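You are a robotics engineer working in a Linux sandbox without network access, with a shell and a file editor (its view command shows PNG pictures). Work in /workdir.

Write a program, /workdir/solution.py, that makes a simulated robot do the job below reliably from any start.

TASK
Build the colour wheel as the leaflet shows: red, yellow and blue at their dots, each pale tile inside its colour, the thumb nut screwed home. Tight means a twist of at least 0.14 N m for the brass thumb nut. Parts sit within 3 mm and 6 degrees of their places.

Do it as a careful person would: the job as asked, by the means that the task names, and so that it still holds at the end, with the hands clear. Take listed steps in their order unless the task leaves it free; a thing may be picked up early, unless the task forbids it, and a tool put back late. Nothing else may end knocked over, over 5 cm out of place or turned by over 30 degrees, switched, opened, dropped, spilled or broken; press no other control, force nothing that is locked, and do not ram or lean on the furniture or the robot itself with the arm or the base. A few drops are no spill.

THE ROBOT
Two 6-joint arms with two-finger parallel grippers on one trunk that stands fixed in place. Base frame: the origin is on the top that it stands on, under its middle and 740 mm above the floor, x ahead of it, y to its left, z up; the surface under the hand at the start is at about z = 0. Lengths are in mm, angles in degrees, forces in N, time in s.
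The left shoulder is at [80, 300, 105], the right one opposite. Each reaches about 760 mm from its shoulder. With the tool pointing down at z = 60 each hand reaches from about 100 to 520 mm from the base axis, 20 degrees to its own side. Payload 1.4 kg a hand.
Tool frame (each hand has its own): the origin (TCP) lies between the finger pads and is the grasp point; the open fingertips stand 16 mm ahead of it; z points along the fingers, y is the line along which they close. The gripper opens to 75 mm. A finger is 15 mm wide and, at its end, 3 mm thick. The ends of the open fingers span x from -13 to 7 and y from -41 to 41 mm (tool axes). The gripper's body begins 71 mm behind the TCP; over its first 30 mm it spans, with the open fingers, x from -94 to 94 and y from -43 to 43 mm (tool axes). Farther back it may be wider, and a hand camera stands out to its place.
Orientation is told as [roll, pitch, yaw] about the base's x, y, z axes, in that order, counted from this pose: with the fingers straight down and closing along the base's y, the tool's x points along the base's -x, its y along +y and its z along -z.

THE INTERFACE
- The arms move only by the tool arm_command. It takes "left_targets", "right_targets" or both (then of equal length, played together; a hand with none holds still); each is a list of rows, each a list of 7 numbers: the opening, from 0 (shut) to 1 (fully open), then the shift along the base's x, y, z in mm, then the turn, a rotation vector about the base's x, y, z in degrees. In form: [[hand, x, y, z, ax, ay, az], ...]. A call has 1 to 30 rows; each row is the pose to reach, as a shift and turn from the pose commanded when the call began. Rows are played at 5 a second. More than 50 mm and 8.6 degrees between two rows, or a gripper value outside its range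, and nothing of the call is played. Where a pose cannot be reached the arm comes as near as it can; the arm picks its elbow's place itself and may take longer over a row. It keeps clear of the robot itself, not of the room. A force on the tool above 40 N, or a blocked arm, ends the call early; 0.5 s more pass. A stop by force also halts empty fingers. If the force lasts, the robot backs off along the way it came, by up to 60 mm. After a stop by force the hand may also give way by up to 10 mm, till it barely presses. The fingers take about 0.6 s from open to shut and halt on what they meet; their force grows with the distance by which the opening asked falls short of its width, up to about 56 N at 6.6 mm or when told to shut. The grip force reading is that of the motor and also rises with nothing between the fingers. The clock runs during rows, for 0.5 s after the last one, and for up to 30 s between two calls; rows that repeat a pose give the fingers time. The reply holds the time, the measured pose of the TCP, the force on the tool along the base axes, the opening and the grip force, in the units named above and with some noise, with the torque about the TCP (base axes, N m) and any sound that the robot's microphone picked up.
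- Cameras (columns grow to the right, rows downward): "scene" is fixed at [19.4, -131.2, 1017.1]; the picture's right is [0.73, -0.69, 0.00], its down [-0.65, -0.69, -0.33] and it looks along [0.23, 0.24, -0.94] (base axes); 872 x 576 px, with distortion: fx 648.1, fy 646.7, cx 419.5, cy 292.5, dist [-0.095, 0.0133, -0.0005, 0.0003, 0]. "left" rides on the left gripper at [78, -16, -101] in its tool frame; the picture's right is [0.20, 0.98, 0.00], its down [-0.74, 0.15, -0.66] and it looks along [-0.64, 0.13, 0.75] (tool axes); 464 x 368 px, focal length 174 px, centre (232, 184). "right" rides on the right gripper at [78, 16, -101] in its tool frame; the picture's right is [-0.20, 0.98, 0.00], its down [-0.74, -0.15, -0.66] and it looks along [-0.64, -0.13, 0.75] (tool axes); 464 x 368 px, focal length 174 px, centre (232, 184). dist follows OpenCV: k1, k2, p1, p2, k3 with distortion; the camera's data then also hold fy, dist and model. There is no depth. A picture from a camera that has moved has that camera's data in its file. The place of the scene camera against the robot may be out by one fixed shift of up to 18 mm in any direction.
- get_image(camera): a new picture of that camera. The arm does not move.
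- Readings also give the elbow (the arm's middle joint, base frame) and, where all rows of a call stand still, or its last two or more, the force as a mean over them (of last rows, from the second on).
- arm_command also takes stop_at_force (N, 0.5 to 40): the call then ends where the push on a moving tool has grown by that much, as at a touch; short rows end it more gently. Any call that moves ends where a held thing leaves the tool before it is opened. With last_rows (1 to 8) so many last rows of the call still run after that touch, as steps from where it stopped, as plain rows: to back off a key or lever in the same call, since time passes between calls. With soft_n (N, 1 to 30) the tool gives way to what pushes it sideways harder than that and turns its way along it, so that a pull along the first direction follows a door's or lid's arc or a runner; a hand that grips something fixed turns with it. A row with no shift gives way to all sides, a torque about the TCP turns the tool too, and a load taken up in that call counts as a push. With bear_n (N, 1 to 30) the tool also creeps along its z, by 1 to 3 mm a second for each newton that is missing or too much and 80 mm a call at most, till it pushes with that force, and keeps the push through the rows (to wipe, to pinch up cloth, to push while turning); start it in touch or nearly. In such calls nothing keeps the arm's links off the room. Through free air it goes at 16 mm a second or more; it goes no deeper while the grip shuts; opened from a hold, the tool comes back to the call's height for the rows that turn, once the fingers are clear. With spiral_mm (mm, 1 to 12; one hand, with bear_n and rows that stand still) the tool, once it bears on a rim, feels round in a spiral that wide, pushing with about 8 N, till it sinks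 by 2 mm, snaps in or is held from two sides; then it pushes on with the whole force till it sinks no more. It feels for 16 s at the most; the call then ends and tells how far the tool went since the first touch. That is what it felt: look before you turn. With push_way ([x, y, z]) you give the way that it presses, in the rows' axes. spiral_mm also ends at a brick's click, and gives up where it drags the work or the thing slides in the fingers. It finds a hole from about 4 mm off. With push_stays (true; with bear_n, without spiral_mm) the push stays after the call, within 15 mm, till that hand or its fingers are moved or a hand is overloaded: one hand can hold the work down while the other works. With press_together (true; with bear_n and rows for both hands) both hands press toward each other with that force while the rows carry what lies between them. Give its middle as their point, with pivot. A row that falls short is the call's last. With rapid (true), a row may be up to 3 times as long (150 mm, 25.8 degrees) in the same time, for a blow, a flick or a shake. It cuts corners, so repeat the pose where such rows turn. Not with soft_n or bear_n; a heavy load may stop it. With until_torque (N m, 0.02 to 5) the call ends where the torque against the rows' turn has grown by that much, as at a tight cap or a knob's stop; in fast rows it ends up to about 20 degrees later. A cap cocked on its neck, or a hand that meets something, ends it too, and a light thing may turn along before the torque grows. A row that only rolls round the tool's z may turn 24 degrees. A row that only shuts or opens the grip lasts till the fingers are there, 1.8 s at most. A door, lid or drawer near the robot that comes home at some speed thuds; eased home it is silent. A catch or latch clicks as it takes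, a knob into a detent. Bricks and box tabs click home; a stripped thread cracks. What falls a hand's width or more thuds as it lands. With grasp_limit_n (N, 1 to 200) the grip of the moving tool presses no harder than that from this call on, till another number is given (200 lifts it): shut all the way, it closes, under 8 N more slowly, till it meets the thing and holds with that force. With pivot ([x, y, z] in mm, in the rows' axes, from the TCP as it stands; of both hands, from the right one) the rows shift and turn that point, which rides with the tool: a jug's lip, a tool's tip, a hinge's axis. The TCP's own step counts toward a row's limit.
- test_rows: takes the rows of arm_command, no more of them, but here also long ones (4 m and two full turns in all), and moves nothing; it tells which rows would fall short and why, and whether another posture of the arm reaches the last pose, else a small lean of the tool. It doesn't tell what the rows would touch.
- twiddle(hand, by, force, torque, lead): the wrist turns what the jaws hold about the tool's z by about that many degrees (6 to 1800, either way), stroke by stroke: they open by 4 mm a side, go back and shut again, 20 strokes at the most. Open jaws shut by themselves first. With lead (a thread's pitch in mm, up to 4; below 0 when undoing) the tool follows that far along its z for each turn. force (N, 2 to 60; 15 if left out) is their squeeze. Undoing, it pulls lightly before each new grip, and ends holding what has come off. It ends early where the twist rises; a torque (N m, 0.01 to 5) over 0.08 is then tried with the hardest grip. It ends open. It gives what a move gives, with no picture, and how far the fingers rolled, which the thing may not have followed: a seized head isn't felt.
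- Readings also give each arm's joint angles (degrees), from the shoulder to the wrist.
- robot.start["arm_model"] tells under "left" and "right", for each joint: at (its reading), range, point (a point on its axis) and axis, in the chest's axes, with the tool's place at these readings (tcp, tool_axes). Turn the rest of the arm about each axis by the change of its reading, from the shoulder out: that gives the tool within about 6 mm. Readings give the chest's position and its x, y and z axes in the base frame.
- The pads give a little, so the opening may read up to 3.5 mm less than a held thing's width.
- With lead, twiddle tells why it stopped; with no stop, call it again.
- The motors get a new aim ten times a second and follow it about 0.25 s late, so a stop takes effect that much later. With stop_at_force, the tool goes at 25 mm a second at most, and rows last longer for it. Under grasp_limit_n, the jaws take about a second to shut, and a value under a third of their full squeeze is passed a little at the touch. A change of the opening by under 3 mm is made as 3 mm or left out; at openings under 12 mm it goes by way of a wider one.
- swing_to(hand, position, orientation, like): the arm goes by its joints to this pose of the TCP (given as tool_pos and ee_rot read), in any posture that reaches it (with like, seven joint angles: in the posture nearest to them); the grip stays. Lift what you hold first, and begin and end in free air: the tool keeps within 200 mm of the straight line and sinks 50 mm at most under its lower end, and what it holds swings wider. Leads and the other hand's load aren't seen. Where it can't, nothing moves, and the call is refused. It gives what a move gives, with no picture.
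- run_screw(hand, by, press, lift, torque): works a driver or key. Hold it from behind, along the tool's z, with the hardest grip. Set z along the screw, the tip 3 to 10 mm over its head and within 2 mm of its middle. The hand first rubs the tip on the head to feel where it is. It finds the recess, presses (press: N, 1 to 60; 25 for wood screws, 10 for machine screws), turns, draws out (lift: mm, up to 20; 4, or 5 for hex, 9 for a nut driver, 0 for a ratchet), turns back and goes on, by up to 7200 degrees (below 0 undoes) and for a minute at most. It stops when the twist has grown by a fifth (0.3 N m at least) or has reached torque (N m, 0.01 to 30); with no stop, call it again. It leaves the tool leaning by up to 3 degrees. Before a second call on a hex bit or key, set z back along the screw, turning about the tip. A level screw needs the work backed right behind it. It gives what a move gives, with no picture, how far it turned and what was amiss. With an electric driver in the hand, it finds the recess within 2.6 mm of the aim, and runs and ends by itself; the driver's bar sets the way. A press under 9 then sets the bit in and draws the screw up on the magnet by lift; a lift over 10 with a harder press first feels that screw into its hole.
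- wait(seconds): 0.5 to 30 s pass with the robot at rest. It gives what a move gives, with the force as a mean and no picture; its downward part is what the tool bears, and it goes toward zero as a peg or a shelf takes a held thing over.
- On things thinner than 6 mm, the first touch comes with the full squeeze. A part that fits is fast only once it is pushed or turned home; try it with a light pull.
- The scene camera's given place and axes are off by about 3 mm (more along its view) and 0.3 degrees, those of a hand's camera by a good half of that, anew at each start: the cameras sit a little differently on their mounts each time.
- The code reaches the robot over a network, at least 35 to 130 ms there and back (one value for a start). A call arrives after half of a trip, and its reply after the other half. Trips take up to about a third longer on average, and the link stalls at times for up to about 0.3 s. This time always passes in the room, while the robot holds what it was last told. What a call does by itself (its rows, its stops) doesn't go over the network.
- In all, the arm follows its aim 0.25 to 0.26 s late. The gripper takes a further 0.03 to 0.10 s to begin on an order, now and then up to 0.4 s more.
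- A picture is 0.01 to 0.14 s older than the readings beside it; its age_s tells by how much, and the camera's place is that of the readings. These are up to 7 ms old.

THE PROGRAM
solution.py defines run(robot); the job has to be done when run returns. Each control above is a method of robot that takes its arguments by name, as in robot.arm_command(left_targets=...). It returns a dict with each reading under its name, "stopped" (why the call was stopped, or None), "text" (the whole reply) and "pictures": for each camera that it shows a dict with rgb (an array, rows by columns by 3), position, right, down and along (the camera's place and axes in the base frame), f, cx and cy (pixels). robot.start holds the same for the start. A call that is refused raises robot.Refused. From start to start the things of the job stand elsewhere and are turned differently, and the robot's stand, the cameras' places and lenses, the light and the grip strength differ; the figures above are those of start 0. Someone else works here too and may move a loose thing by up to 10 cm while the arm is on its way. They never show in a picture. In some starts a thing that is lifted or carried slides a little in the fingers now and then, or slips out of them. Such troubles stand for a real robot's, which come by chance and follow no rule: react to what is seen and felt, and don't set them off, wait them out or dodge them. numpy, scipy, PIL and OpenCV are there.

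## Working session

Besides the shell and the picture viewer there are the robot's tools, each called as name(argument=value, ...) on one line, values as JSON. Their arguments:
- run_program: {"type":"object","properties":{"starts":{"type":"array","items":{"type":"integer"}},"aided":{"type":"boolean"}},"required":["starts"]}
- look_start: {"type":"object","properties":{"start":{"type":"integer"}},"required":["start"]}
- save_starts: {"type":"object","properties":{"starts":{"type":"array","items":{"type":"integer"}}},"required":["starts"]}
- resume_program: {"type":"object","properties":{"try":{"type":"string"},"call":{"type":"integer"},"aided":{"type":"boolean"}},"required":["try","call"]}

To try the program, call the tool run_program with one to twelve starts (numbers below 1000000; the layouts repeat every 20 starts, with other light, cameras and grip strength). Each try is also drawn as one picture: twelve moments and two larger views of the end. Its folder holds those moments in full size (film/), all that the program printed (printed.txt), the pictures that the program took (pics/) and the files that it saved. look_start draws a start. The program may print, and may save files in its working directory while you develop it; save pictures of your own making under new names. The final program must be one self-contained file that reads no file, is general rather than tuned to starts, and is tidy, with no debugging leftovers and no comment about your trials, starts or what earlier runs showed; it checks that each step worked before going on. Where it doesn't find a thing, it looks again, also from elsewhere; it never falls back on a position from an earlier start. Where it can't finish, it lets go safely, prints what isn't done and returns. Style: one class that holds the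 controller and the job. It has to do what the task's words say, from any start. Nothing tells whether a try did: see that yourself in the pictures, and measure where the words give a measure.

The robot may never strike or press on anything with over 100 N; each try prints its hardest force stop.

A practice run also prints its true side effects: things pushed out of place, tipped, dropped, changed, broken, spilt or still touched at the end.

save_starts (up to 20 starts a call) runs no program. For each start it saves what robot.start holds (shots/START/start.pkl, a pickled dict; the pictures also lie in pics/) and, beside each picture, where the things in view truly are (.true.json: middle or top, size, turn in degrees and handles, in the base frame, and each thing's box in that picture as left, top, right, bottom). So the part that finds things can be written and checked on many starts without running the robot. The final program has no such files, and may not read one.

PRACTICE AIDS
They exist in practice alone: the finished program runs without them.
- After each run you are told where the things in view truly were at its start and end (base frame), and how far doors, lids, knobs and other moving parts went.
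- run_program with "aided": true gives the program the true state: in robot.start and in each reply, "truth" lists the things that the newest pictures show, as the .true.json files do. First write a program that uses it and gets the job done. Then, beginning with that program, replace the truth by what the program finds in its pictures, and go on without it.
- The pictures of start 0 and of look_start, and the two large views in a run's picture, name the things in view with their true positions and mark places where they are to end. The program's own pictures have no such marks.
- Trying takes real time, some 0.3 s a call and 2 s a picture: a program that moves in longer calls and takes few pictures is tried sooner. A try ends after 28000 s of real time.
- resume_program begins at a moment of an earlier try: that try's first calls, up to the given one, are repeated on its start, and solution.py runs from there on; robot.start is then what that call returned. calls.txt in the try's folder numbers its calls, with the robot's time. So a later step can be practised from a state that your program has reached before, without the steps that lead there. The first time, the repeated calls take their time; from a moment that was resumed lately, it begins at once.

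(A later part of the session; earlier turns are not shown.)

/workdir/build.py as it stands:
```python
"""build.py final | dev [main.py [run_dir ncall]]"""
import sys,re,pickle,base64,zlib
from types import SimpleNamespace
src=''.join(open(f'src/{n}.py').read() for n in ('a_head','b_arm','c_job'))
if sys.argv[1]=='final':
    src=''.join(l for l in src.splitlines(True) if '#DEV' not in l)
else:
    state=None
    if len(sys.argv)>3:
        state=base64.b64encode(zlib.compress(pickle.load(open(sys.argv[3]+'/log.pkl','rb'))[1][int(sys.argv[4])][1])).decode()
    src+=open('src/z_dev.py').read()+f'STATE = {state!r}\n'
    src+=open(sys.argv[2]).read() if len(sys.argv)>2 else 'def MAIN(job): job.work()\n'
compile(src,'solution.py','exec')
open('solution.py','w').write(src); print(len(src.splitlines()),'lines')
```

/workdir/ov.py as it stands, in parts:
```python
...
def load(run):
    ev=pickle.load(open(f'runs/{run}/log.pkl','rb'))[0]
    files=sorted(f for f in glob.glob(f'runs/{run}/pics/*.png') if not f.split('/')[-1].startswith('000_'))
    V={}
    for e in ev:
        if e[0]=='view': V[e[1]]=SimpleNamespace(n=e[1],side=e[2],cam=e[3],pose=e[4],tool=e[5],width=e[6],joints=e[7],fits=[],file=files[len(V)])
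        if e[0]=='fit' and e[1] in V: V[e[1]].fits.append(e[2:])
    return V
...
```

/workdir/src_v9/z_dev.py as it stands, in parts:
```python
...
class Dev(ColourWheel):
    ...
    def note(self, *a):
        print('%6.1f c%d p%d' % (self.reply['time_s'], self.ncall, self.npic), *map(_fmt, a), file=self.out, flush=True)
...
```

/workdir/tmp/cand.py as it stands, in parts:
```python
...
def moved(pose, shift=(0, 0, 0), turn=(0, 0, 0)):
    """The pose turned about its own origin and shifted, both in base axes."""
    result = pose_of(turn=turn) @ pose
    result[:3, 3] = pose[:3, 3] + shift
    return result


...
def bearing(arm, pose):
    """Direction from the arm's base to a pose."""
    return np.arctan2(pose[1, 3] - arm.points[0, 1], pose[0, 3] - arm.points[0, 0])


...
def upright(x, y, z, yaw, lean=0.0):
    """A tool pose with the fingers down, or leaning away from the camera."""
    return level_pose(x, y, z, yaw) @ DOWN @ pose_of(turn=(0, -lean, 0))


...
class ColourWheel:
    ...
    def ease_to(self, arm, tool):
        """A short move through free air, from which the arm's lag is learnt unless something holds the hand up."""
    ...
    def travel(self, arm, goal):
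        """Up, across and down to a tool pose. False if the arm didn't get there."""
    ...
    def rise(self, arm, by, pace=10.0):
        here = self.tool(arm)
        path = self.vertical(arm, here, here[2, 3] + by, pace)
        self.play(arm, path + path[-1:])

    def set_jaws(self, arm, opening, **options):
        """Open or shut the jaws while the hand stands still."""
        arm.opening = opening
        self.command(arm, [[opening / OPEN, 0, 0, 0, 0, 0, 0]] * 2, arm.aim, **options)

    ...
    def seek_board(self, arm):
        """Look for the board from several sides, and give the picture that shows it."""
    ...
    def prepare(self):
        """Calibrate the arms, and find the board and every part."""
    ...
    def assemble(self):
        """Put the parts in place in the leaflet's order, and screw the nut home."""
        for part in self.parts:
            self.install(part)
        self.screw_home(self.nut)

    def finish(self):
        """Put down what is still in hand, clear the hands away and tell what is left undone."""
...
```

```bash
cd /workdir && cat > tmp/g7.py <<'E'
def MAIN(job):
    job.prepare()
    arm = job.arms[1]
    k = int(abs(job.robot.start['left_tool_pos'][0] * 10 + job.robot.start['right_tool_pos'][2] * 10)) % 3
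    goal = np.array([(388, 0), (396, -8), (402, 4)][k])
    job.seek_board(arm)
    b = arm.board; heading = bearing(arm, b)
    hand = upright(*b[:2, 3], 50, heading); arm.opening = 30
    job.travel(arm, moved(hand, (0, 0, 45))); job.ease_to(arm, moved(hand, (0, 0, 40))); job.ease_to(arm, hand)
    job.set_jaws(arm, 0, grasp_limit_n=15)
    job.ease_to(arm, upright(*goal, 50, heading))
    job.set_jaws(arm, 30); job.rise(arm, 50)
    job.seek_board(arm); job.note('TEST board at', arm.board[:2, 3])
    job.assemble()
    job.finish()
E
python3 build.py dev tmp/g7.py
```

```text
1653 lines
```

run_program(starts=[501,503,509,513,519], aided=true)

```text
start 501: the program ran to its end; ended at 1632 s after 815 calls; force stops 0; side effects: none; picture: runs/043_start501/film.png
truly, at the start (base frame, mm): colour wheel board middle [339.0, -5.0, 34.0], turned -91.0 degrees; large red tile middle [333.0, -225.0, 18.0], turned -77.0 degrees; large orange tile middle [442.0, 314.0, 18.0], turned -111.0 degrees; large yellow tile middle [264.0, 343.0, 18.0], turned 71.0 degrees; large green tile middle [235.0, -233.0, 18.0], turned -91.0 degrees; large blue tile middle [349.0, 325.0, 18.0], turned -85.0 degrees; large purple tile middle [433.0, -216.0, 18.0], turned 101.0 degrees; small pale red tile middle [238.0, 226.0, 18.0], turned -69.0 degrees; small pale orange tile middle [312.0, -321.0, 18.0], turned 10.0 degrees; small pale yellow tile middle [382.0, -313.0, 18.0], turned -165.0 degrees; small pale green tile middle [370.0, 208.0, 18.0], turned -119.0 degrees; small pale blue tile middle [242.0, -328.0, 18.0], turned -15.0 degrees; small pale purple tile middle [305.0, 214.0, 18.0], turned 61.0 degrees; wooden spacer middle [437.0, 192.0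, 16.0], turned -99.0 degrees; black pointer middle [303.0, -380.0, 11.0], turned -85.0 degrees; brass thumb nut middle [447.0, -346.0, 11.0], turned 95.0 degrees
truly, at the end (base frame, mm): colour wheel board middle [388.0, -5.0, 34.0], turned -108.0 degrees; large red tile middle [458.0, -28.0, 25.0], turned -108.0 degrees; large orange tile middle [403.0, -77.0, 25.0], turned -168.0 degrees; large yellow tile middle [333.0, -54.0, 25.0], turned 132.0 degrees; large green tile middle [317.0, 18.0, 25.0], turned 72.0 degrees; large blue tile middle [372.0, 68.0, 25.0], turned 12.0 degrees; large purple tile middle [442.0, 45.0, 25.0], turned -48.0 degrees; small pale red tile middle [423.0, -16.0, 25.0], turned -107.0 degrees; small pale orange tile middle [395.0, -41.0, 25.0], turned -168.0 degrees; small pale yellow tile middle [360.0, -29.0, 25.0], turned 132.0 degrees; small pale green tile middle [353.0, 6.0, 25.0], turned 73.0 degrees; small pale blue tile middle [380.0, 31.0, 25.0], turned 12.0 degrees; small pale purple tile middle [415.0, 20.0, 25.0], turned -47.0 degrees; wooden spacer middle [387.0, -5.0, 31.0], turned -88.0 degrees; black pointer middle [388.0, -5.0, 50.0], turned 12.0 degrees; tile and pointer tray middle [339.0, -284.0, 7.0], turned -84.0 degrees
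The thumb nut needs another try.
The colour wheel is built and its nut is tight.
time 1631.7 placed 15

start 503: the program ran to its end; ended at 2761 s after 1590 calls; force stops 0; side effects: none; picture: runs/043_start503/film.png
truly, at the start (base frame, mm): colour wheel board middle [335.0, -5.0, 34.0], turned -88.0 degrees; large red tile middle [329.0, -221.0, 18.0], turned -78.0 degrees; large orange tile middle [444.0, 326.0, 18.0], turned -103.0 degrees; large yellow tile middle [263.0, 330.0, 18.0], turned 79.0 degrees; large green tile middle [231.0, -226.0, 18.0], turned -92.0 degrees; large blue tile middle [350.0, 324.0, 18.0], turned -77.0 degrees; large purple tile middle [429.0, -215.0, 18.0], turned 100.0 degrees; small pale red tile middle [254.0, 210.0, 18.0], turned -61.0 degrees; small pale orange tile middle [305.0, -317.0, 18.0], turned 9.0 degrees; small pale yellow tile middle [375.0, -311.0, 18.0], turned -166.0 degrees; small pale green tile middle [387.0, 211.0, 18.0], turned -111.0 degrees; small pale blue tile middle [235.0, -322.0, 18.0], turned -16.0 degrees; small pale purple tile middle [322.0, 207.0, 18.0], turned 69.0 degrees; wooden spacer middle [456.0, 205.0, 16.0], turned -91.0 degrees; black pointer middle [294.0, -375.0, 11.0], turned -86.0 degrees; brass thumb nut middle [439.0, -345.0, 11.0], turned 94.0 degrees
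truly, at the end (base frame, mm): colour wheel board middle [391.0, -6.0, 34.0], turned -103.0 degrees; large red tile middle [464.0, -24.0, 25.0], turned -103.0 degrees; large orange tile middle [413.0, -77.0, 25.0], turned -163.0 degrees; large yellow tile middle [341.0, -61.0, 25.0], turned 137.0 degrees; large green tile middle [318.0, 10.0, 25.0], turned 77.0 degrees; large blue tile middle [369.0, 64.0, 25.0], turned 17.0 degrees; large purple tile middle [442.0, 48.0, 25.0], turned -43.0 degrees; small pale red tile middle [427.0, -15.0, 25.0], turned -103.0 degrees; small pale orange tile middle [402.0, -41.0, 25.0], turned -163.0 degrees; small pale yellow tile middle [366.0, -33.0, 25.0], turned 137.0 degrees; small pale green tile middle [355.0, 2.0, 25.0], turned 77.0 degrees; small pale blue tile middle [380.0, 28.0, 25.0], turned 17.0 degrees; small pale purple tile middle [416.0, 20.0, 25.0], turned -43.0 degrees; wooden spacer middle [390.0, -7.0, 31.0], turned -132.0 degrees; black pointer middle [391.0, -7.0, 50.0], turned -162.0 degrees; brass thumb nut middle [391.0, -6.0, 65.0], turned -69.0 degrees
The colour wheel is built and its nut is tight.
time 2760.9 placed 15

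start 509: the program ran to its end; ended at 1293 s after 599 calls; force stops 0; side effects: none; picture: runs/043_start509/film.png
truly, at the start (base frame, mm): colour wheel board middle [358.0, -6.0, 34.0], turned -88.0 degrees; large red tile middle [348.0, -247.0, 18.0], turned -175.0 degrees; large orange tile middle [437.0, 319.0, 18.0], turned -103.0 degrees; large yellow tile middle [257.0, 322.0, 18.0], turned 79.0 degrees; large green tile middle [245.0, -213.0, 18.0], turned -101.0 degrees; large blue tile middle [343.0, 316.0, 18.0], turned -77.0 degrees; large purple tile middle [443.0, -232.0, 18.0], turned 91.0 degrees; small pale red tile middle [248.0, 202.0, 18.0], turned -61.0 degrees; small pale orange tile middle [305.0, -314.0, 18.0], turned 0.0 degrees; small pale yellow tile middle [375.0, -318.0, 18.0], turned -175.0 degrees; small pale green tile middle [381.0, 203.0, 18.0], turned -111.0 degrees; small pale blue tile middle [235.0, -308.0, 18.0], turned -25.0 degrees; small pale purple tile middle [316.0, 199.0, 18.0], turned 69.0 degrees; wooden spacer middle [450.0, 198.0, 16.0], turned -91.0 degrees; black pointer middle [286.0, -370.0, 11.0], turned -95.0 degrees; brass thumb nut middle [434.0, -362.0, 11.0], turned 85.0 degrees
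truly, at the end (base frame, mm): colour wheel board middle [371.0, -4.0, 34.0], turned -94.0 degrees; large red tile middle [445.0, -10.0, 25.0], turned -94.0 degrees; large orange tile middle [404.0, -70.0, 25.0], turned -154.0 degrees; large yellow tile middle [330.0, -65.0, 25.0], turned 146.0 degrees; large green tile middle [297.0, 1.0, 25.0], turned 86.0 degrees; large blue tile middle [339.0, 64.0, 25.0], turned 26.0 degrees; large purple tile middle [413.0, 58.0, 25.0], turned -34.0 degrees; small pale red tile middle [408.0, -6.0, 25.0], turned -94.0 degrees; small pale orange tile middle [388.0, -37.0, 25.0], turned -154.0 degrees; small pale yellow tile middle [351.0, -34.0, 25.0], turned 146.0 degrees; small pale green tile middle [335.0, 0.0, 25.0], turned 86.0 degrees; small pale blue tile middle [356.0, 30.0, 25.0], turned 26.0 degrees; small pale purple tile middle [392.0, 27.0, 25.0], turned -35.0 degrees; wooden spacer middle [371.0, -3.0, 31.0], turned -155.0 degrees; black pointer middle [371.0, -4.0, 50.0], turned -155.0 degrees; brass thumb nut middle [371.0, -4.0, 65.0], turned 111.0 degrees
The large red tile needs another try.
The colour wheel is built and its nut is tight.
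time 1292.9 placed 15

start 513: the program ran to its end; ended at 1474 s after 669 calls; force stops 0; side effects: none; picture: runs/043_start513/film.png
truly, at the start (base frame, mm): colour wheel board middle [343.0, -2.0, 34.0], turned -92.0 degrees; large red tile middle [353.0, -244.0, 18.0], turned -83.0 degrees; large orange tile middle [435.0, 335.0, 18.0], turned -98.0 degrees; large yellow tile middle [255.0, 324.0, 18.0], turned 84.0 degrees; large green tile middle [255.0, -242.0, 18.0], turned -97.0 degrees; large blue tile middle [358.0, 327.0, 18.0], turned -76.0 degrees; large purple tile middle [454.0, -247.0, 18.0], turned 95.0 degrees; small pale orange tile middle [323.0, -338.0, 18.0], turned 4.0 degrees; small pale yellow tile middle [392.0, -337.0, 18.0], turned -171.0 degrees; small pale green tile middle [388.0, 216.0, 18.0], turned -106.0 degrees; small pale blue tile middle [252.0, -337.0, 18.0], turned -21.0 degrees; small pale purple tile middle [323.0, 207.0, 18.0], turned 74.0 degrees; wooden spacer middle [457.0, 216.0, 16.0], turned -86.0 degrees; black pointer middle [307.0, -395.0, 11.0], turned -91.0 degrees; brass thumb nut middle [454.0, -377.0, 11.0], turned 89.0 degrees; tile tray middle [350.0, 279.0, 7.0], turned -86.0 degrees
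truly, at the end (base frame, mm): colour wheel board middle [371.0, -4.0, 34.0], turned -100.0 degrees; large red tile middle [444.0, -16.0, 25.0], turned -100.0 degrees; large orange tile middle [397.0, -74.0, 25.0], turned -160.0 degrees; large yellow tile middle [323.0, -60.0, 25.0], turned 140.0 degrees; large green tile middle [298.0, 10.0, 25.0], turned 80.0 degrees; large blue tile middle [346.0, 66.0, 25.0], turned 20.0 degrees; large purple tile middle [418.0, 54.0, 25.0], turned -40.0 degrees; small pale red tile middle [407.0, -9.0, 25.0], turned -100.0 degrees; small pale orange tile middle [383.0, -38.0, 25.0], turned -160.0 degrees; small pale yellow tile middle [347.0, -32.0, 25.0], turned 140.0 degrees; small pale green tile middle [335.0, 3.0, 25.0], turned 80.0 degrees; small pale blue tile middle [358.0, 31.0, 25.0], turned 20.0 degrees; small pale purple tile middle [395.0, 25.0, 25.0], turned -40.0 degrees; wooden spacer middle [371.0, -3.0, 31.0], turned -128.0 degrees; black pointer middle [371.0, -4.0, 50.0], turned -160.0 degrees; brass thumb nut middle [371.0, -4.0, 65.0], turned 110.0 degrees
The large orange tile needs another try.
The pale red tile needs another try.
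The thumb nut needs another try.
The thumb nut needs another try.
The colour wheel is built and its nut is tight.
time 1474.0 placed 15

start 519: the program ran to its end; ended at 1342 s after 627 calls; force stops 0; side effects: none; picture: runs/043_start519/film.png
truly, at the start (base frame, mm): colour wheel board middle [305.0, 2.0, 34.0], turned -82.0 degrees; large red tile middle [365.0, -220.0, 18.0], turned -82.0 degrees; large orange tile middle [439.0, 328.0, 18.0], turned -103.0 degrees; large yellow tile middle [258.0, 332.0, 18.0], turned 79.0 degrees; large green tile middle [267.0, -220.0, 18.0], turned -96.0 degrees; large blue tile middle [345.0, 326.0, 18.0], turned -77.0 degrees; large purple tile middle [465.0, -222.0, 18.0], turned 96.0 degrees; small pale red tile middle [249.0, 212.0, 18.0], turned -61.0 degrees; small pale orange tile middle [335.0, -315.0, 18.0], turned 5.0 degrees; small pale yellow tile middle [405.0, -313.0, 18.0], turned -170.0 degrees; small pale green tile middle [382.0, 212.0, 18.0], turned -111.0 degrees; small pale blue tile middle [265.0, -315.0, 18.0], turned -20.0 degrees; small pale purple tile middle [316.0, 209.0, 18.0], turned 69.0 degrees; wooden spacer middle [450.0, 207.0, 16.0], turned -91.0 degrees; black pointer middle [320.0, -372.0, 11.0], turned -90.0 degrees; brass thumb nut middle [467.0, -352.0, 11.0], turned 90.0 degrees
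truly, at the end (base frame, mm): colour wheel board middle [374.0, 0.0, 34.0], turned -95.0 degrees; large red tile middle [449.0, -7.0, 25.0], turned -95.0 degrees; large orange tile middle [406.0, -68.0, 25.0], turned -155.0 degrees; large yellow tile middle [331.0, -61.0, 25.0], turned 146.0 degrees; large green tile middle [299.0, 5.0, 25.0], turned 85.0 degrees; large blue tile middle [342.0, 66.0, 25.0], turned 25.0 degrees; large purple tile middle [417.0, 61.0, 25.0], turned -35.0 degrees; small pale red tile middle [411.0, -4.0, 25.0], turned -94.0 degrees; small pale orange tile middle [390.0, -34.0, 25.0], turned -155.0 degrees; small pale yellow tile middle [353.0, -31.0, 25.0], turned 145.0 degrees; small pale green tile middle [337.0, 2.0, 25.0], turned 86.0 degrees; small pale blue tile middle [358.0, 33.0, 25.0], turned 25.0 degrees; small pale purple tile middle [395.0, 30.0, 25.0], turned -35.0 degrees; wooden spacer middle [373.0, 0.0, 31.0], turned -156.0 degrees; black pointer middle [374.0, -1.0, 50.0], turned -155.0 degrees; brass thumb nut middle [374.0, 0.0, 65.0], turned 115.0 degrees
The large red tile needs another try.
The large red tile needs another try.
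The pale red tile needs another try.
The colour wheel is built and its nut is tight.
time 1341.7 placed 15
```

```bash
cd /workdir; for s in 501 503 509 513 519; do echo == $s; grep "TEST" runs/043_start$s/notes.txt; grep -c "nut turned" runs/043_start$s/notes.txt; tail -14 runs/043_start$s/notes.txt | cut -c1-190; done; python3 - <<'E'
import pickle
from types import SimpleNamespace
for s in (501,503):
    H=pickle.load(open(f'runs/043_start{s}/log.pkl','rb'))[2]
    for T in H[-3:]:
        T=T.get('things',[]) if isinstance(T,dict) else T
        print(s,[ (t['centre'],t['foot_top_z'],t['yaw']) for t in T if 'nut' in t['name']])
E
```

```text
== 501
 134.8 c58 p22 TEST board at [386.88 -5.17]
68
1610.0 c801 p196 ease miss [-1.00 -0.26 -1.04 -0.05 0.00 0.08] F [1.30 1.60 0.30]
1610.0 c802 p197 board 1.00 137 [388.49 -2.74 20.51] [0.13 0.03 -17.74]
1610.0 c802 p197 NUT seen 0.84 76 [0.18 -0.01 1.07]
1610.0 c802 p197 CHECKPOINT tighten
1612.7 c804 p197 nut turned 160.96 26.70 [0.90 2.00 5.10] [0.00 -0.02 -0.04] [-1.12 0.78 1.90]
1613.9 c805 p197 nut turned 161.06 26.70 [-1.20 -0.30 7.70] [-0.10 0.04 -0.10] [-2.11 1.02 2.80]
1615.0 c806 p197 nut turned 159.06 26.60 [-2.90 -2.20 6.90] [0.03 -0.07 0.16] [-1.98 1.22 2.81]
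1616.2 c807 p197 nut turned 155.06 26.50 [-0.70 -1.20 7.70] [0.06 -0.04 0.12] [-2.30 1.09 2.91]
1617.4 c808 p197 nut turned 152.56 26.20 [-1.90 -3.00 6.40] [-0.01 0.00 0.28] [-2.56 1.19 3.12]
1618.6 c809 p197 nut turned 149.66 26.30 [-2.20 -2.80 6.70] [0.08 -0.01 0.41] [-2.81 0.95 3.23]
1620.4 c810 p197 NUT tight True [-0.16 0.10 0.06 0.22 0.35] 0.06
1623.0 c813 p198 board 1.00 144 [388.52 -3.14 20.39] [-0.01 0.11 -17.67]
1623.0 c813 p198 NUT seen 0.88 75 [0.06 0.08 0.84]
1631.7 c815 p198 END real 1635.24
== 503
 141.0 c59 p22 TEST board at [387.71 -8.49]
205
2734.6 c1574 p318 NUT tight False [0.12 -0.06 0.14 0.23 0.27] 0.06
2739.9 c1577 p318 ease miss [0.79 0.98 -0.52 0.25 -0.07 -0.25] F [1.80 2.50 1.10]
2739.9 c1578 p319 board 1.00 131 [389.91 -6.36 20.44] [0.09 0.06 -12.60]
2739.9 c1578 p319 NUT seen 0.85 75 [0.01 -0.03 1.10]
2739.9 c1578 p319 CHECKPOINT tighten
2742.6 c1580 p319 nut turned 160.53 26.20 [0.40 1.20 4.40] [-0.10 0.06 -0.10] [-1.38 -0.14 0.89]
2743.8 c1581 p319 nut turned 160.53 26.20 [2.40 3.50 10.60] [-0.18 0.08 -0.13] [-1.58 -0.07 1.59]
2745.0 c1582 p319 nut turned 159.34 26.20 [-1.40 -2.70 7.10] [-0.02 -0.01 0.27] [-2.11 0.03 1.60]
2746.3 c1583 p319 nut turned 156.35 26.20 [-2.90 -3.10 5.70] [0.05 -0.04 0.36] [-2.53 0.14 1.60]
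2747.5 c1584 p319 nut turned 153.84 26.50 [-0.60 -1.90 7.00] [0.05 0.08 0.52] [-3.25 0.03 1.74]
2749.4 c1585 p319 NUT tight True [0.27 -0.19 0.21 0.30 0.46] 0.06
2752.1 c1588 p320 board 1.00 140 [389.14 -5.61 20.46] [-0.02 -0.09 -12.27]
2752.1 c1588 p320 NUT seen 0.83 75 [-0.11 0.07 0.98]
2760.9 c1590 p320 END real 2708.03
== 509
 137.2 c58 p22 TEST board at [374.46 -2.70]
48
1268.8 c584 p158 nut turned -116.43 26.40 [2.80 -2.50 9.30] [0.03 0.08 0.07] [-1.16 0.26 2.61]
1270.0 c585 p158 nut turned -119.54 26.40 [1.20 -2.30 9.90] [-0.03 -0.08 0.08] [-1.16 0.43 2.94]
1271.2 c586 p158 nut turned -123.13 26.40 [1.70 -2.40 10.40] [0.01 -0.09 0.16] [-0.92 0.54 2.96]
1272.4 c587 p158 nut turned -126.52 26.40 [1.50 -2.10 10.10] [0.00 -0.03 0.19] [-1.23 0.55 3.16]
1273.6 c588 p158 nut turned -129.83 26.40 [0.80 -1.70 9.00] [-0.06 -0.05 0.19] [-0.63 0.60 3.22]
1274.8 c589 p158 nut turned -133.03 26.40 [1.40 -1.70 9.30] [-0.06 -0.07 0.22] [-1.43 0.58 3.37]
1276.0 c590 p158 nut turned -136.41 26.40 [2.30 -3.00 10.50] [0.03 0.07 0.25] [-1.32 0.63 3.55]
1277.2 c591 p158 nut turned -139.71 26.40 [1.70 -2.70 9.50] [0.07 0.08 0.24] [-1.32 0.48 3.55]
1278.4 c592 p158 nut turned -143.32 26.40 [1.60 -3.10 11.00] [-0.06 -0.01 0.29] [-0.24 0.26 3.75]
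1279.7 c593 p158 nut turned -146.53 26.40 [1.10 -2.30 10.10] [-0.02 0.02 0.36] [-0.35 0.13 3.85]
1281.5 c594 p158 NUT tight True [0.17 0.20 0.19 0.24 0.31] 0.05
1284.1 c597 p159 board 1.00 159 [373.47 -3.98 20.56] [-0.03 0.09 -3.75]
1284.1 c597 p159 NUT seen 0.93 75 [0.09 0.26 0.94]
1292.9 c599 p159 END real 1357.85
== 513
 138.8 c59 p22 TEST board at [376.76 0.91]
34
1454.2 c655 p177 NUT seen 0.87 76 [-0.02 0.03 0.42]
1454.2 c655 p177 CHECKPOINT tighten
1456.7 c657 p177 nut turned -78.95 26.60 [-1.30 1.50 3.70] [-0.01 -0.01 0.00] [0.43 -0.83 0.25]
1457.8 c658 p177 nut turned -78.95 26.60 [0.10 0.80 9.40] [0.06 0.06 0.02] [-0.00 -1.12 1.28]
1459.0 c659 p177 nut turned -80.75 26.60 [2.60 -3.10 11.10] [0.07 0.04 0.14] [-0.26 -1.22 1.11]
1460.2 c660 p177 nut turned -84.14 26.60 [2.20 -2.80 11.30] [0.10 0.04 0.20] [-0.34 -1.16 1.17]
1461.3 c661 p177 nut turned -87.04 26.60 [0.90 -2.40 11.70] [0.00 -0.01 0.26] [-0.50 -1.29 1.12]
1462.5 c662 p177 nut turned -90.44 26.60 [-0.80 1.50 8.50] [-0.08 -0.11 0.26] [-0.49 -1.42 1.28]
1463.7 c663 p177 nut turned -93.64 26.60 [1.40 -2.10 11.00] [-0.08 -0.13 0.28] [-0.67 -1.22 1.18]
1464.8 c664 p177 nut turned -96.43 26.90 [1.30 -2.30 9.70] [0.06 0.01 0.48] [-0.55 -1.31 1.42]
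1466.6 c665 p177 NUT tight True [0.14 0.20 0.20 0.22 0.42] 0.06
1469.1 c668 p178 board 1.00 142 [371.91 -6.71 21.56] [-0.11 -0.12 -9.97]
1469.1 c668 p178 NUT seen 0.80 76 [-0.16 -0.10 0.43]
1474.0 c669 p178 END real 1516.27
== 519
 135.9 c58 p22 TEST board at [377.96 1.01]
35
1314.5 c611 p167 nut turned 86.62 26.50 [-3.60 -2.00 0.00] [0.02 0.01 0.07] [-6.24 1.28 -0.11]
1321.4 c614 p167 ease miss [-0.29 -0.69 1.52 -0.07 -0.10 -0.01] F [-0.10 0.00 0.30]
1321.4 c615 p168 board 1.00 140 [379.07 2.52 20.01] [-0.01 0.02 -5.31]
1321.4 c615 p168 NUT seen 0.92 76 [-0.08 -0.15 0.79]
1321.4 c615 p168 CHECKPOINT tighten
1324.0 c617 p168 nut turned 162.49 26.50 [-0.90 -1.70 3.90] [0.01 -0.04 0.09] [-0.42 0.54 -0.81]
1325.2 c618 p168 nut turned 162.49 26.50 [-1.10 -1.10 9.20] [0.04 -0.02 0.02] [-0.81 0.99 0.28]
1326.3 c619 p168 nut turned 160.49 26.50 [-1.70 -2.70 6.50] [0.02 0.00 0.24] [-0.67 1.44 0.39]
1327.5 c620 p168 nut turned 157.10 26.50 [-1.40 -2.50 6.60] [0.13 -0.10 0.26] [-0.61 1.49 0.34]
1328.6 c621 p168 nut turned 154.40 26.50 [0.70 -2.00 7.40] [-0.04 0.05 0.39] [-1.23 1.13 0.45]
1330.4 c622 p168 NUT tight True [0.02 -0.03 0.19 0.21 0.34] 0.05
1332.9 c625 p169 board 1.00 157 [379.11 1.75 20.32] [-0.07 -0.06 -5.47]
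1332.9 c625 p169 NUT seen 0.79 75 [-0.04 0.04 0.67]
1341.7 c627 p169 END real 1405.64
501 [([388.0, -5.0, 65.0], [58.0, 72.0], -43.0)]
501 [([388.0, -5.0, 65.0], [58.0, 72.0], -43.0)]
501 [([388.0, -5.0, 65.0], [58.0, 72.0], -43.0)]
503 [([391.0, -7.0, 65.0], [58.0, 72.0], -58.0)]
503 [([391.0, -6.0, 65.0], [58.0, 72.0], -66.0)]
503 [([391.0, -6.0, 65.0], [58.0, 72.0], -69.0)]
```

View /workdir/runs/043_start501/film.png

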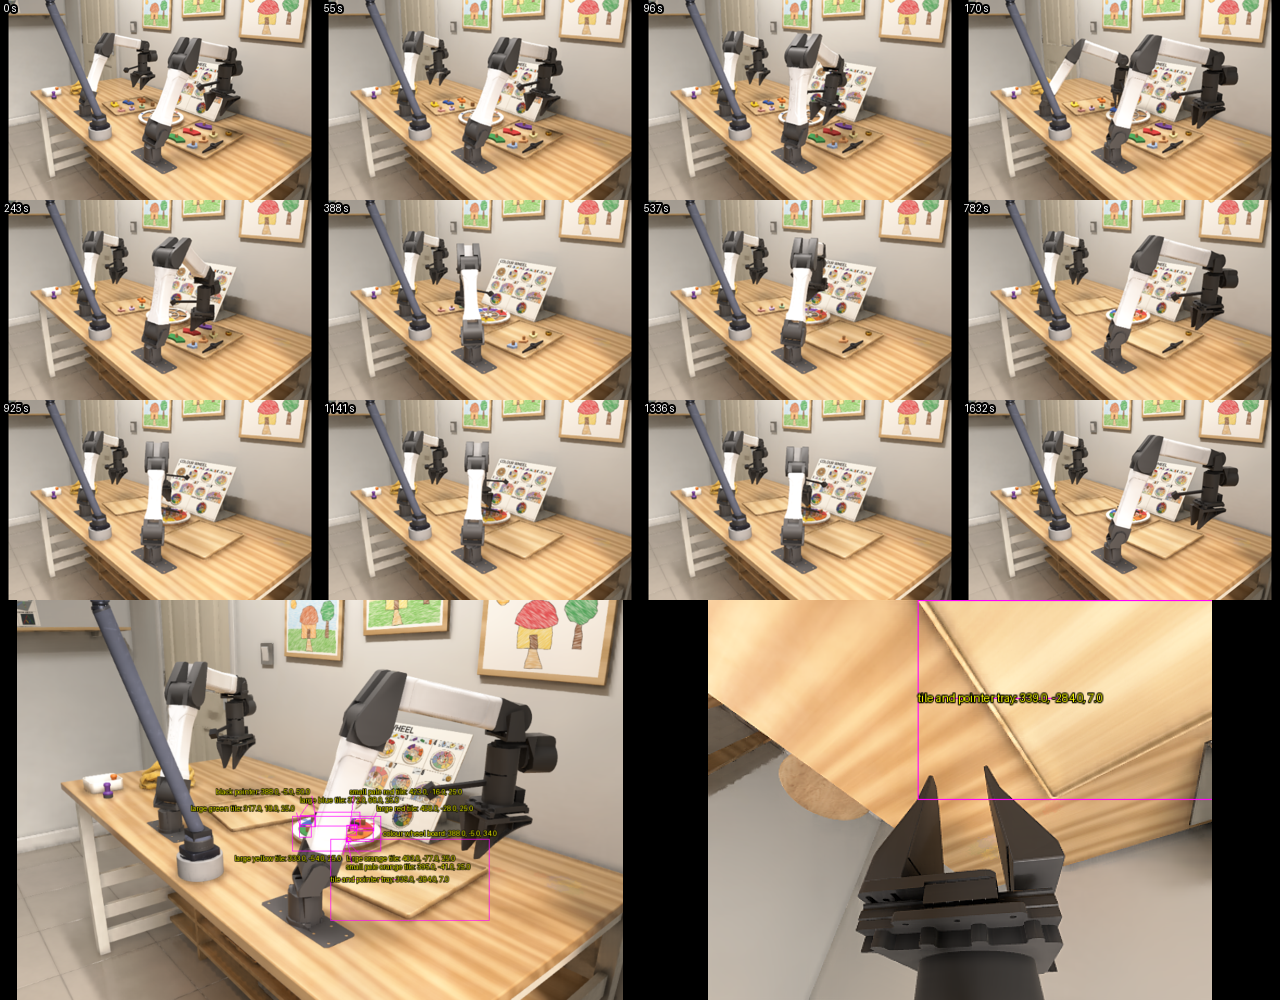

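```bash
cd /workdir && cat > tmp/nt.py <<'E'
import pickle,sys,glob,numpy as np
from types import SimpleNamespace
for r in sorted(sum((glob.glob(f'runs/{a}') for a in sys.argv[1:]),[])):
    H=pickle.load(open(r+'/log.pkl','rb'))[2]; rel=[]; by=None
    for T in H:
        if T is None: continue
        T=T.get('things',[]) if isinstance(T,dict) else T
        b=[t for t in T if 'board' in t['name']]; n=[t for t in T if 'nut' in t['name']]
        if b: by=b[0]
        if n and by and np.hypot(*(np.array(n[0]['centre'][:2])-by['centre'][:2]))<2 and n[0]['centre'][2]<73.5: rel.append((n[0]['yaw']-by['yaw'],n[0]['centre'][2]))
    if not rel: continue
    a=np.array(rel); steps=(-np.diff(a[:,0])+30)%360-30
    print(r[5:],'z',a[0,1],'->',a[-1,1],'total %.0f'%steps.sum(),'n',len(steps),'last',steps[-8:].astype(int))
E
python3 tmp/nt.py '043_*' '039_*'
```

```text
039_start24014 z 72.0 -> 65.0 total 2159 n 13 last [197 192 198 192 198 192 198  21]
039_start40000 z 72.0 -> 65.0 total 2163 n 13 last [196 194 196 193 197 192 198  25]
039_start40404 z 72.0 -> 65.0 total 2159 n 13 last [191 194 195 194 195 195 195  25]
039_start40505 z 72.0 -> 65.0 total 2161 n 13 last [196 193 196 192 198 191 200  28]
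039_start40808 z 72.0 -> 65.0 total 2161 n 13 last [194 195 194 195 194 196 195  24]
039_start41010 z 72.0 -> 65.0 total 2160 n 13 last [196 193 196 194 196 192 197  28]
039_start41111 z 72.0 -> 65.0 total 2161 n 13 last [195 194 195 194 196 194 195  25]
039_start510 z 72.0 -> 65.0 total 2159 n 13 last [196 193 196 194 196 194 196  21]
039_start612 z 72.0 -> 65.0 total 2160 n 13 last [195 194 194 195 195 195 194  25]
039_start613 z 72.0 -> 65.0 total 2160 n 13 last [193 197 192 197 193 196 188  28]
039_start615 z 72.0 -> 65.0 total 2161 n 13 last [195 194 195 195 194 195 194  21]
039_start617 z 72.0 -> 65.0 total 2162 n 13 last [195 191 197 185 194 195 189  50]
043_start501 z 72.0 -> 65.0 total 2157 n 64 last [0 0 0 0 0 0 0 0]
043_start503 z 72.0 -> 65.0 total 2161 n 194 last [0 0 0 0 0 9 8 3]
043_start509 z 72.0 -> 65.0 total 2157 n 30 last [76 74 76 74 76 73 76 55]
043_start513 z 72.0 -> 65.0 total 2159 n 28 last [83 79 84 83 82 81 84 16]
043_start519 z 72.0 -> 65.0 total 2159 n 32 last [75 74 76 74 76 52  1  7]
```

```bash
cd /workdir && python3 - <<'E'
import pickle,numpy as np
from types import SimpleNamespace
for s in (501,503,519):
    H=pickle.load(open(f'runs/043_start{s}/log.pkl','rb'))[2]; out=[]
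    for k,T in enumerate(H):
        if T is None: continue
        T=T.get('things',[]) if isinstance(T,dict) else T
        b=[t for t in T if 'board' in t['name']]; n=[t for t in T if 'nut' in t['name']]
        if b and n and np.hypot(*(np.array(n[0]['centre'][:2])-b[0]['centre'][:2]))<2: out.append('%d/%d/%d'%(b[0]['yaw'],(n[0]['yaw']-b[0]['yaw'])%360,n[0]['centre'][2]))
    print(s,' '.join(out[:4]),'...',' '.join(out[-45:]))
E
grep "NUT seen\|nut turned\|NUT tight" runs/043_start501/notes.txt | tail -42 | cut -c1-140; grep "NUT tight" runs/043_start503/notes.txt | tail -30
```

```text
501 -107/274/100 -107/275/82 -107/63/99 -107/64/80 ... -108/9/69 -108/331/69 -108/290/69 -108/248/69 -108/208/69 -108/167/69 -108/125/69 -108/85/68 -108/44/68 -108/3/68 -108/322/68 -108/280/68 -108/241/68 -108/200/68 -108/158/67 -108/119/67 -108/78/67 -108/36/67 -108/356/67 -108/315/67 -108/274/67 -108/233/66 -108/192/66 -108/152/66 -108/111/66 -108/70/66 -108/31/66 -108/350/66 -108/308/65 -108/269/65 -108/228/65 -108/186/65 -108/146/65 -108/105/65 -108/74/65 -108/65/65 -108/65/65 -108/65/65 -108/65/65 -108/65/65 -108/65/65 -108/65/65 -108/65/65 -108/65/65 -108/65/65
503 -103/35/81 -103/35/72 -103/35/72 -103/23/72 ... -103/269/65 -103/256/65 -103/242/65 -103/232/65 -103/218/65 -103/205/65 -103/191/65 -103/178/65 -103/165/65 -103/151/65 -103/138/65 -103/124/65 -103/113/65 -103/100/65 -103/86/65 -103/73/65 -103/59/65 -103/55/65 -103/55/65 -103/55/65 -103/55/65 -103/54/65 -103/54/65 -103/54/65 -103/54/65 -103/54/65 -103/54/65 -103/54/65 -103/54/65 -103/54/65 -103/54/65 -103/54/65 -103/54/65 -103/54/65 -103/54/65 -103/54/65 -103/54/65 -103/54/65 -103/54/65 -103/54/65 -103/54/65 -103/54/65 -103/45/65 -103/37/65 -103/34/65
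519 -94/209/91 -95/209/72 -95/209/72 -95/134/72 ... -94/209/91 -95/209/72 -95/209/72 -95/134/72 -95/58/72 -95/346/71 -95/270/71 -95/195/71 -95/119/71 -95/46/70 -95/330/70 -95/256/70 -95/180/70 -95/106/69 -95/30/69 -95/316/69 -95/240/68 -95/166/68 -95/90/68 -95/15/68 -95/299/67 -95/226/67 -95/150/67 -95/75/67 -95/0/66 -95/285/66 -95/210/66 -95/136/66 -95/60/65 -95/346/65 -95/270/65 -95/218/65 -95/217/65 -95/210/65
1432.1 c702 p180 nut turned 119.56 27.20 [-2.50 -3.30 -0.30] [0.00 -0.02 0.01] [-0.30 1.26 0.72]
1438.9 c706 p181 NUT seen 0.89 74 [0.09 -0.03 2.09]
1443.2 c708 p181 nut turned 119.36 27.00 [-0.60 -1.80 -0.30] [-0.04 0.07 0.03] [0.78 0.80 -0.41]
1449.1 c712 p182 NUT seen 0.88 76 [0.21 0.05 2.24]
1453.4 c714 p182 nut turned 119.36 26.70 [-3.10 -4.10 -0.50] [0.09 -0.06 0.05] [-0.77 1.30 0.94]
1460.2 c718 p183 NUT seen 0.84 76 [0.14 0.04 1.95]
1464.5 c720 p183 nut turned 119.56 27.30 [-1.70 -1.20 -0.60] [-0.07 0.11 0.01] [0.30 1.12 0.75]
1470.4 c724 p184 NUT seen 0.83 76 [0.23 0.10 1.81]
1474.7 c726 p184 nut turned 119.56 26.70 [-3.00 -3.90 -0.90] [0.02 -0.11 0.09] [-0.55 0.95 1.33]
1481.2 c730 p185 NUT seen 0.83 76 [0.19 -0.00 1.52]
1485.5 c732 p185 nut turned 119.56 27.20 [-2.40 -4.80 -0.40] [0.05 -0.06 0.04] [0.96 1.73 1.63]
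1492.2 c736 p186 NUT seen 0.92 76 [0.20 -0.08 1.36]
1496.5 c738 p186 nut turned 119.56 27.20 [-2.10 -1.60 0.70] [-0.02 -0.02 0.07] [-0.76 1.06 0.17]
1502.5 c742 p187 NUT seen 0.82 76 [0.17 -0.03 1.19]
1506.8 c744 p187 nut turned 120.36 27.20 [-2.80 -3.30 -0.10] [-0.06 0.04 0.18] [-0.15 0.77 -2.11]
1513.4 c748 p188 NUT seen 0.87 76 [0.12 -0.05 0.86]
1517.8 c750 p188 nut turned 120.46 26.60 [0.60 0.80 -0.20] [0.02 -0.02 0.13] [-1.54 0.54 -0.43]
1523.8 c754 p189 NUT seen 0.87 75 [0.14 0.02 1.17]
1528.1 c756 p189 nut turned 120.36 26.60 [-2.00 -1.80 -0.60] [0.01 0.08 0.15] [-2.05 1.01 0.48]
1534.0 c760 p190 NUT seen 0.89 76 [0.19 -0.05 1.04]
1538.3 c762 p190 nut turned 120.36 26.60 [-2.30 -3.30 0.30] [-0.04 0.12 0.16] [-3.43 1.05 0.55]
1544.2 c766 p191 NUT seen 0.93 76 [0.07 -0.07 1.21]
1548.5 c768 p191 nut turned 120.26 26.70 [-3.00 -3.90 0.90] [-0.01 0.04 0.17] [-0.56 1.07 -0.68]
1555.3 c772 p192 NUT seen 0.87 76 [0.01 0.09 0.88]
1559.7 c774 p192 nut turned 120.06 26.70 [-4.10 -2.70 -1.30] [0.03 -0.04 0.18] [-1.13 0.84 -0.81]
1566.1 c778 p193 NUT seen 0.83 76 [0.14 -0.07 0.99]
1570.4 c780 p193 nut turned 120.46 26.70 [-5.20 -5.50 0.80] [0.13 -0.15 0.15] [-1.48 0.88 0.00]
1577.2 c784 p194 NUT seen 0.78 74 [0.14 0.02 1.16]
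1581.5 c786 p194 nut turned 120.36 26.60 [-1.90 -3.50 -0.10] [0.04 0.03 0.14] [-2.92 0.92 0.66]
1588.1 c790 p195 NUT seen 0.87 76 [0.14 0.04 1.21]
1592.3 c792 p195 nut turned 120.46 26.70 [-4.10 -3.60 0.50] [0.05 -0.03 0.13] [-2.33 0.91 -0.09]
1599.1 c796 p196 NUT seen 0.83 76 [0.11 -0.02 1.11]
1603.4 c798 p196 nut turned 120.56 26.70 [-3.00 -3.10 0.50] [-0.04 0.01 0.12] [-1.20 1.17 0.42]
1610.0 c802 p197 NUT seen 0.84 76 [0.18 -0.01 1.07]
1612.7 c804 p197 nut turned 160.96 26.70 [0.90 2.00 5.10] [0.00 -0.02 -0.04] [-1.12 0.78 1.90]
1613.9 c805 p197 nut turned 161.06 26.70 [-1.20 -0.30 7.70] [-0.10 0.04 -0.10] [-2.11 1.02 2.80]
1615.0 c806 p197 nut turned 159.06 26.60 [-2.90 -2.20 6.90] [0.03 -0.07 0.16] [-1.98 1.22 2.81]
1616.2 c807 p197 nut turned 155.06 26.50 [-0.70 -1.20 7.70] [0.06 -0.04 0.12] [-2.30 1.09 2.91]
1617.4 c808 p197 nut turned 152.56 26.20 [-1.90 -3.00 6.40] [-0.01 0.00 0.28] [-2.56 1.19 3.12]
1618.6 c809 p197 nut turned 149.66 26.30 [-2.20 -2.80 6.70] [0.08 -0.01 0.41] [-2.81 0.95 3.23]
1620.4 c810 p197 NUT tight True [-0.16 0.10 0.06 0.22 0.35] 0.06
1623.0 c813 p198 NUT seen 0.88 75 [0.06 0.08 0.84]
2719.7 c1563 p317 NUT tight False [-0.00 -0.10 0.09 0.15 0.12] 0.06
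2734.6 c1574 p318 NUT tight False [0.12 -0.06 0.14 0.23 0.27] 0.06
2749.4 c1585 p319 NUT tight True [0.27 -0.19 0.21 0.30 0.46] 0.06
```

```bash
cd /workdir && python3 build.py final && awk 'length>120' solution.py | head; python3 tmp/unused.py | grep -v nodoc; diff solution.py tmp/final_040.py; cp solution.py tmp/final_044.py; grep -nE "open\(|pickle|truth|#DEV|import " solution.py
```

```text
1486 lines
unused def __init__
unused arg tool self
unused arg vertical self
unused arg viewpoint self
unused arg fit_errors self
unused arg refit self
675c675
<     for lean, cost in zip(np.radians([0, 10, -10, 20, 30, -20, -30]), (0, 1.5, 4.5, 6, 12, 16, 22)):
---
>     for lean, cost in ((0, 0), (10 * DEG, 1.5), (-10 * DEG, 4.5), (20 * DEG, 6), (30 * DEG, 12)):
8:from contextlib import suppress
9:from itertools import product
10:from types import SimpleNamespace
12:import cv2
13:import numpy as np
14:from scipy.optimize import least_squares, linear_sum_assignment
15:from scipy.spatial.transform import Rotation
```

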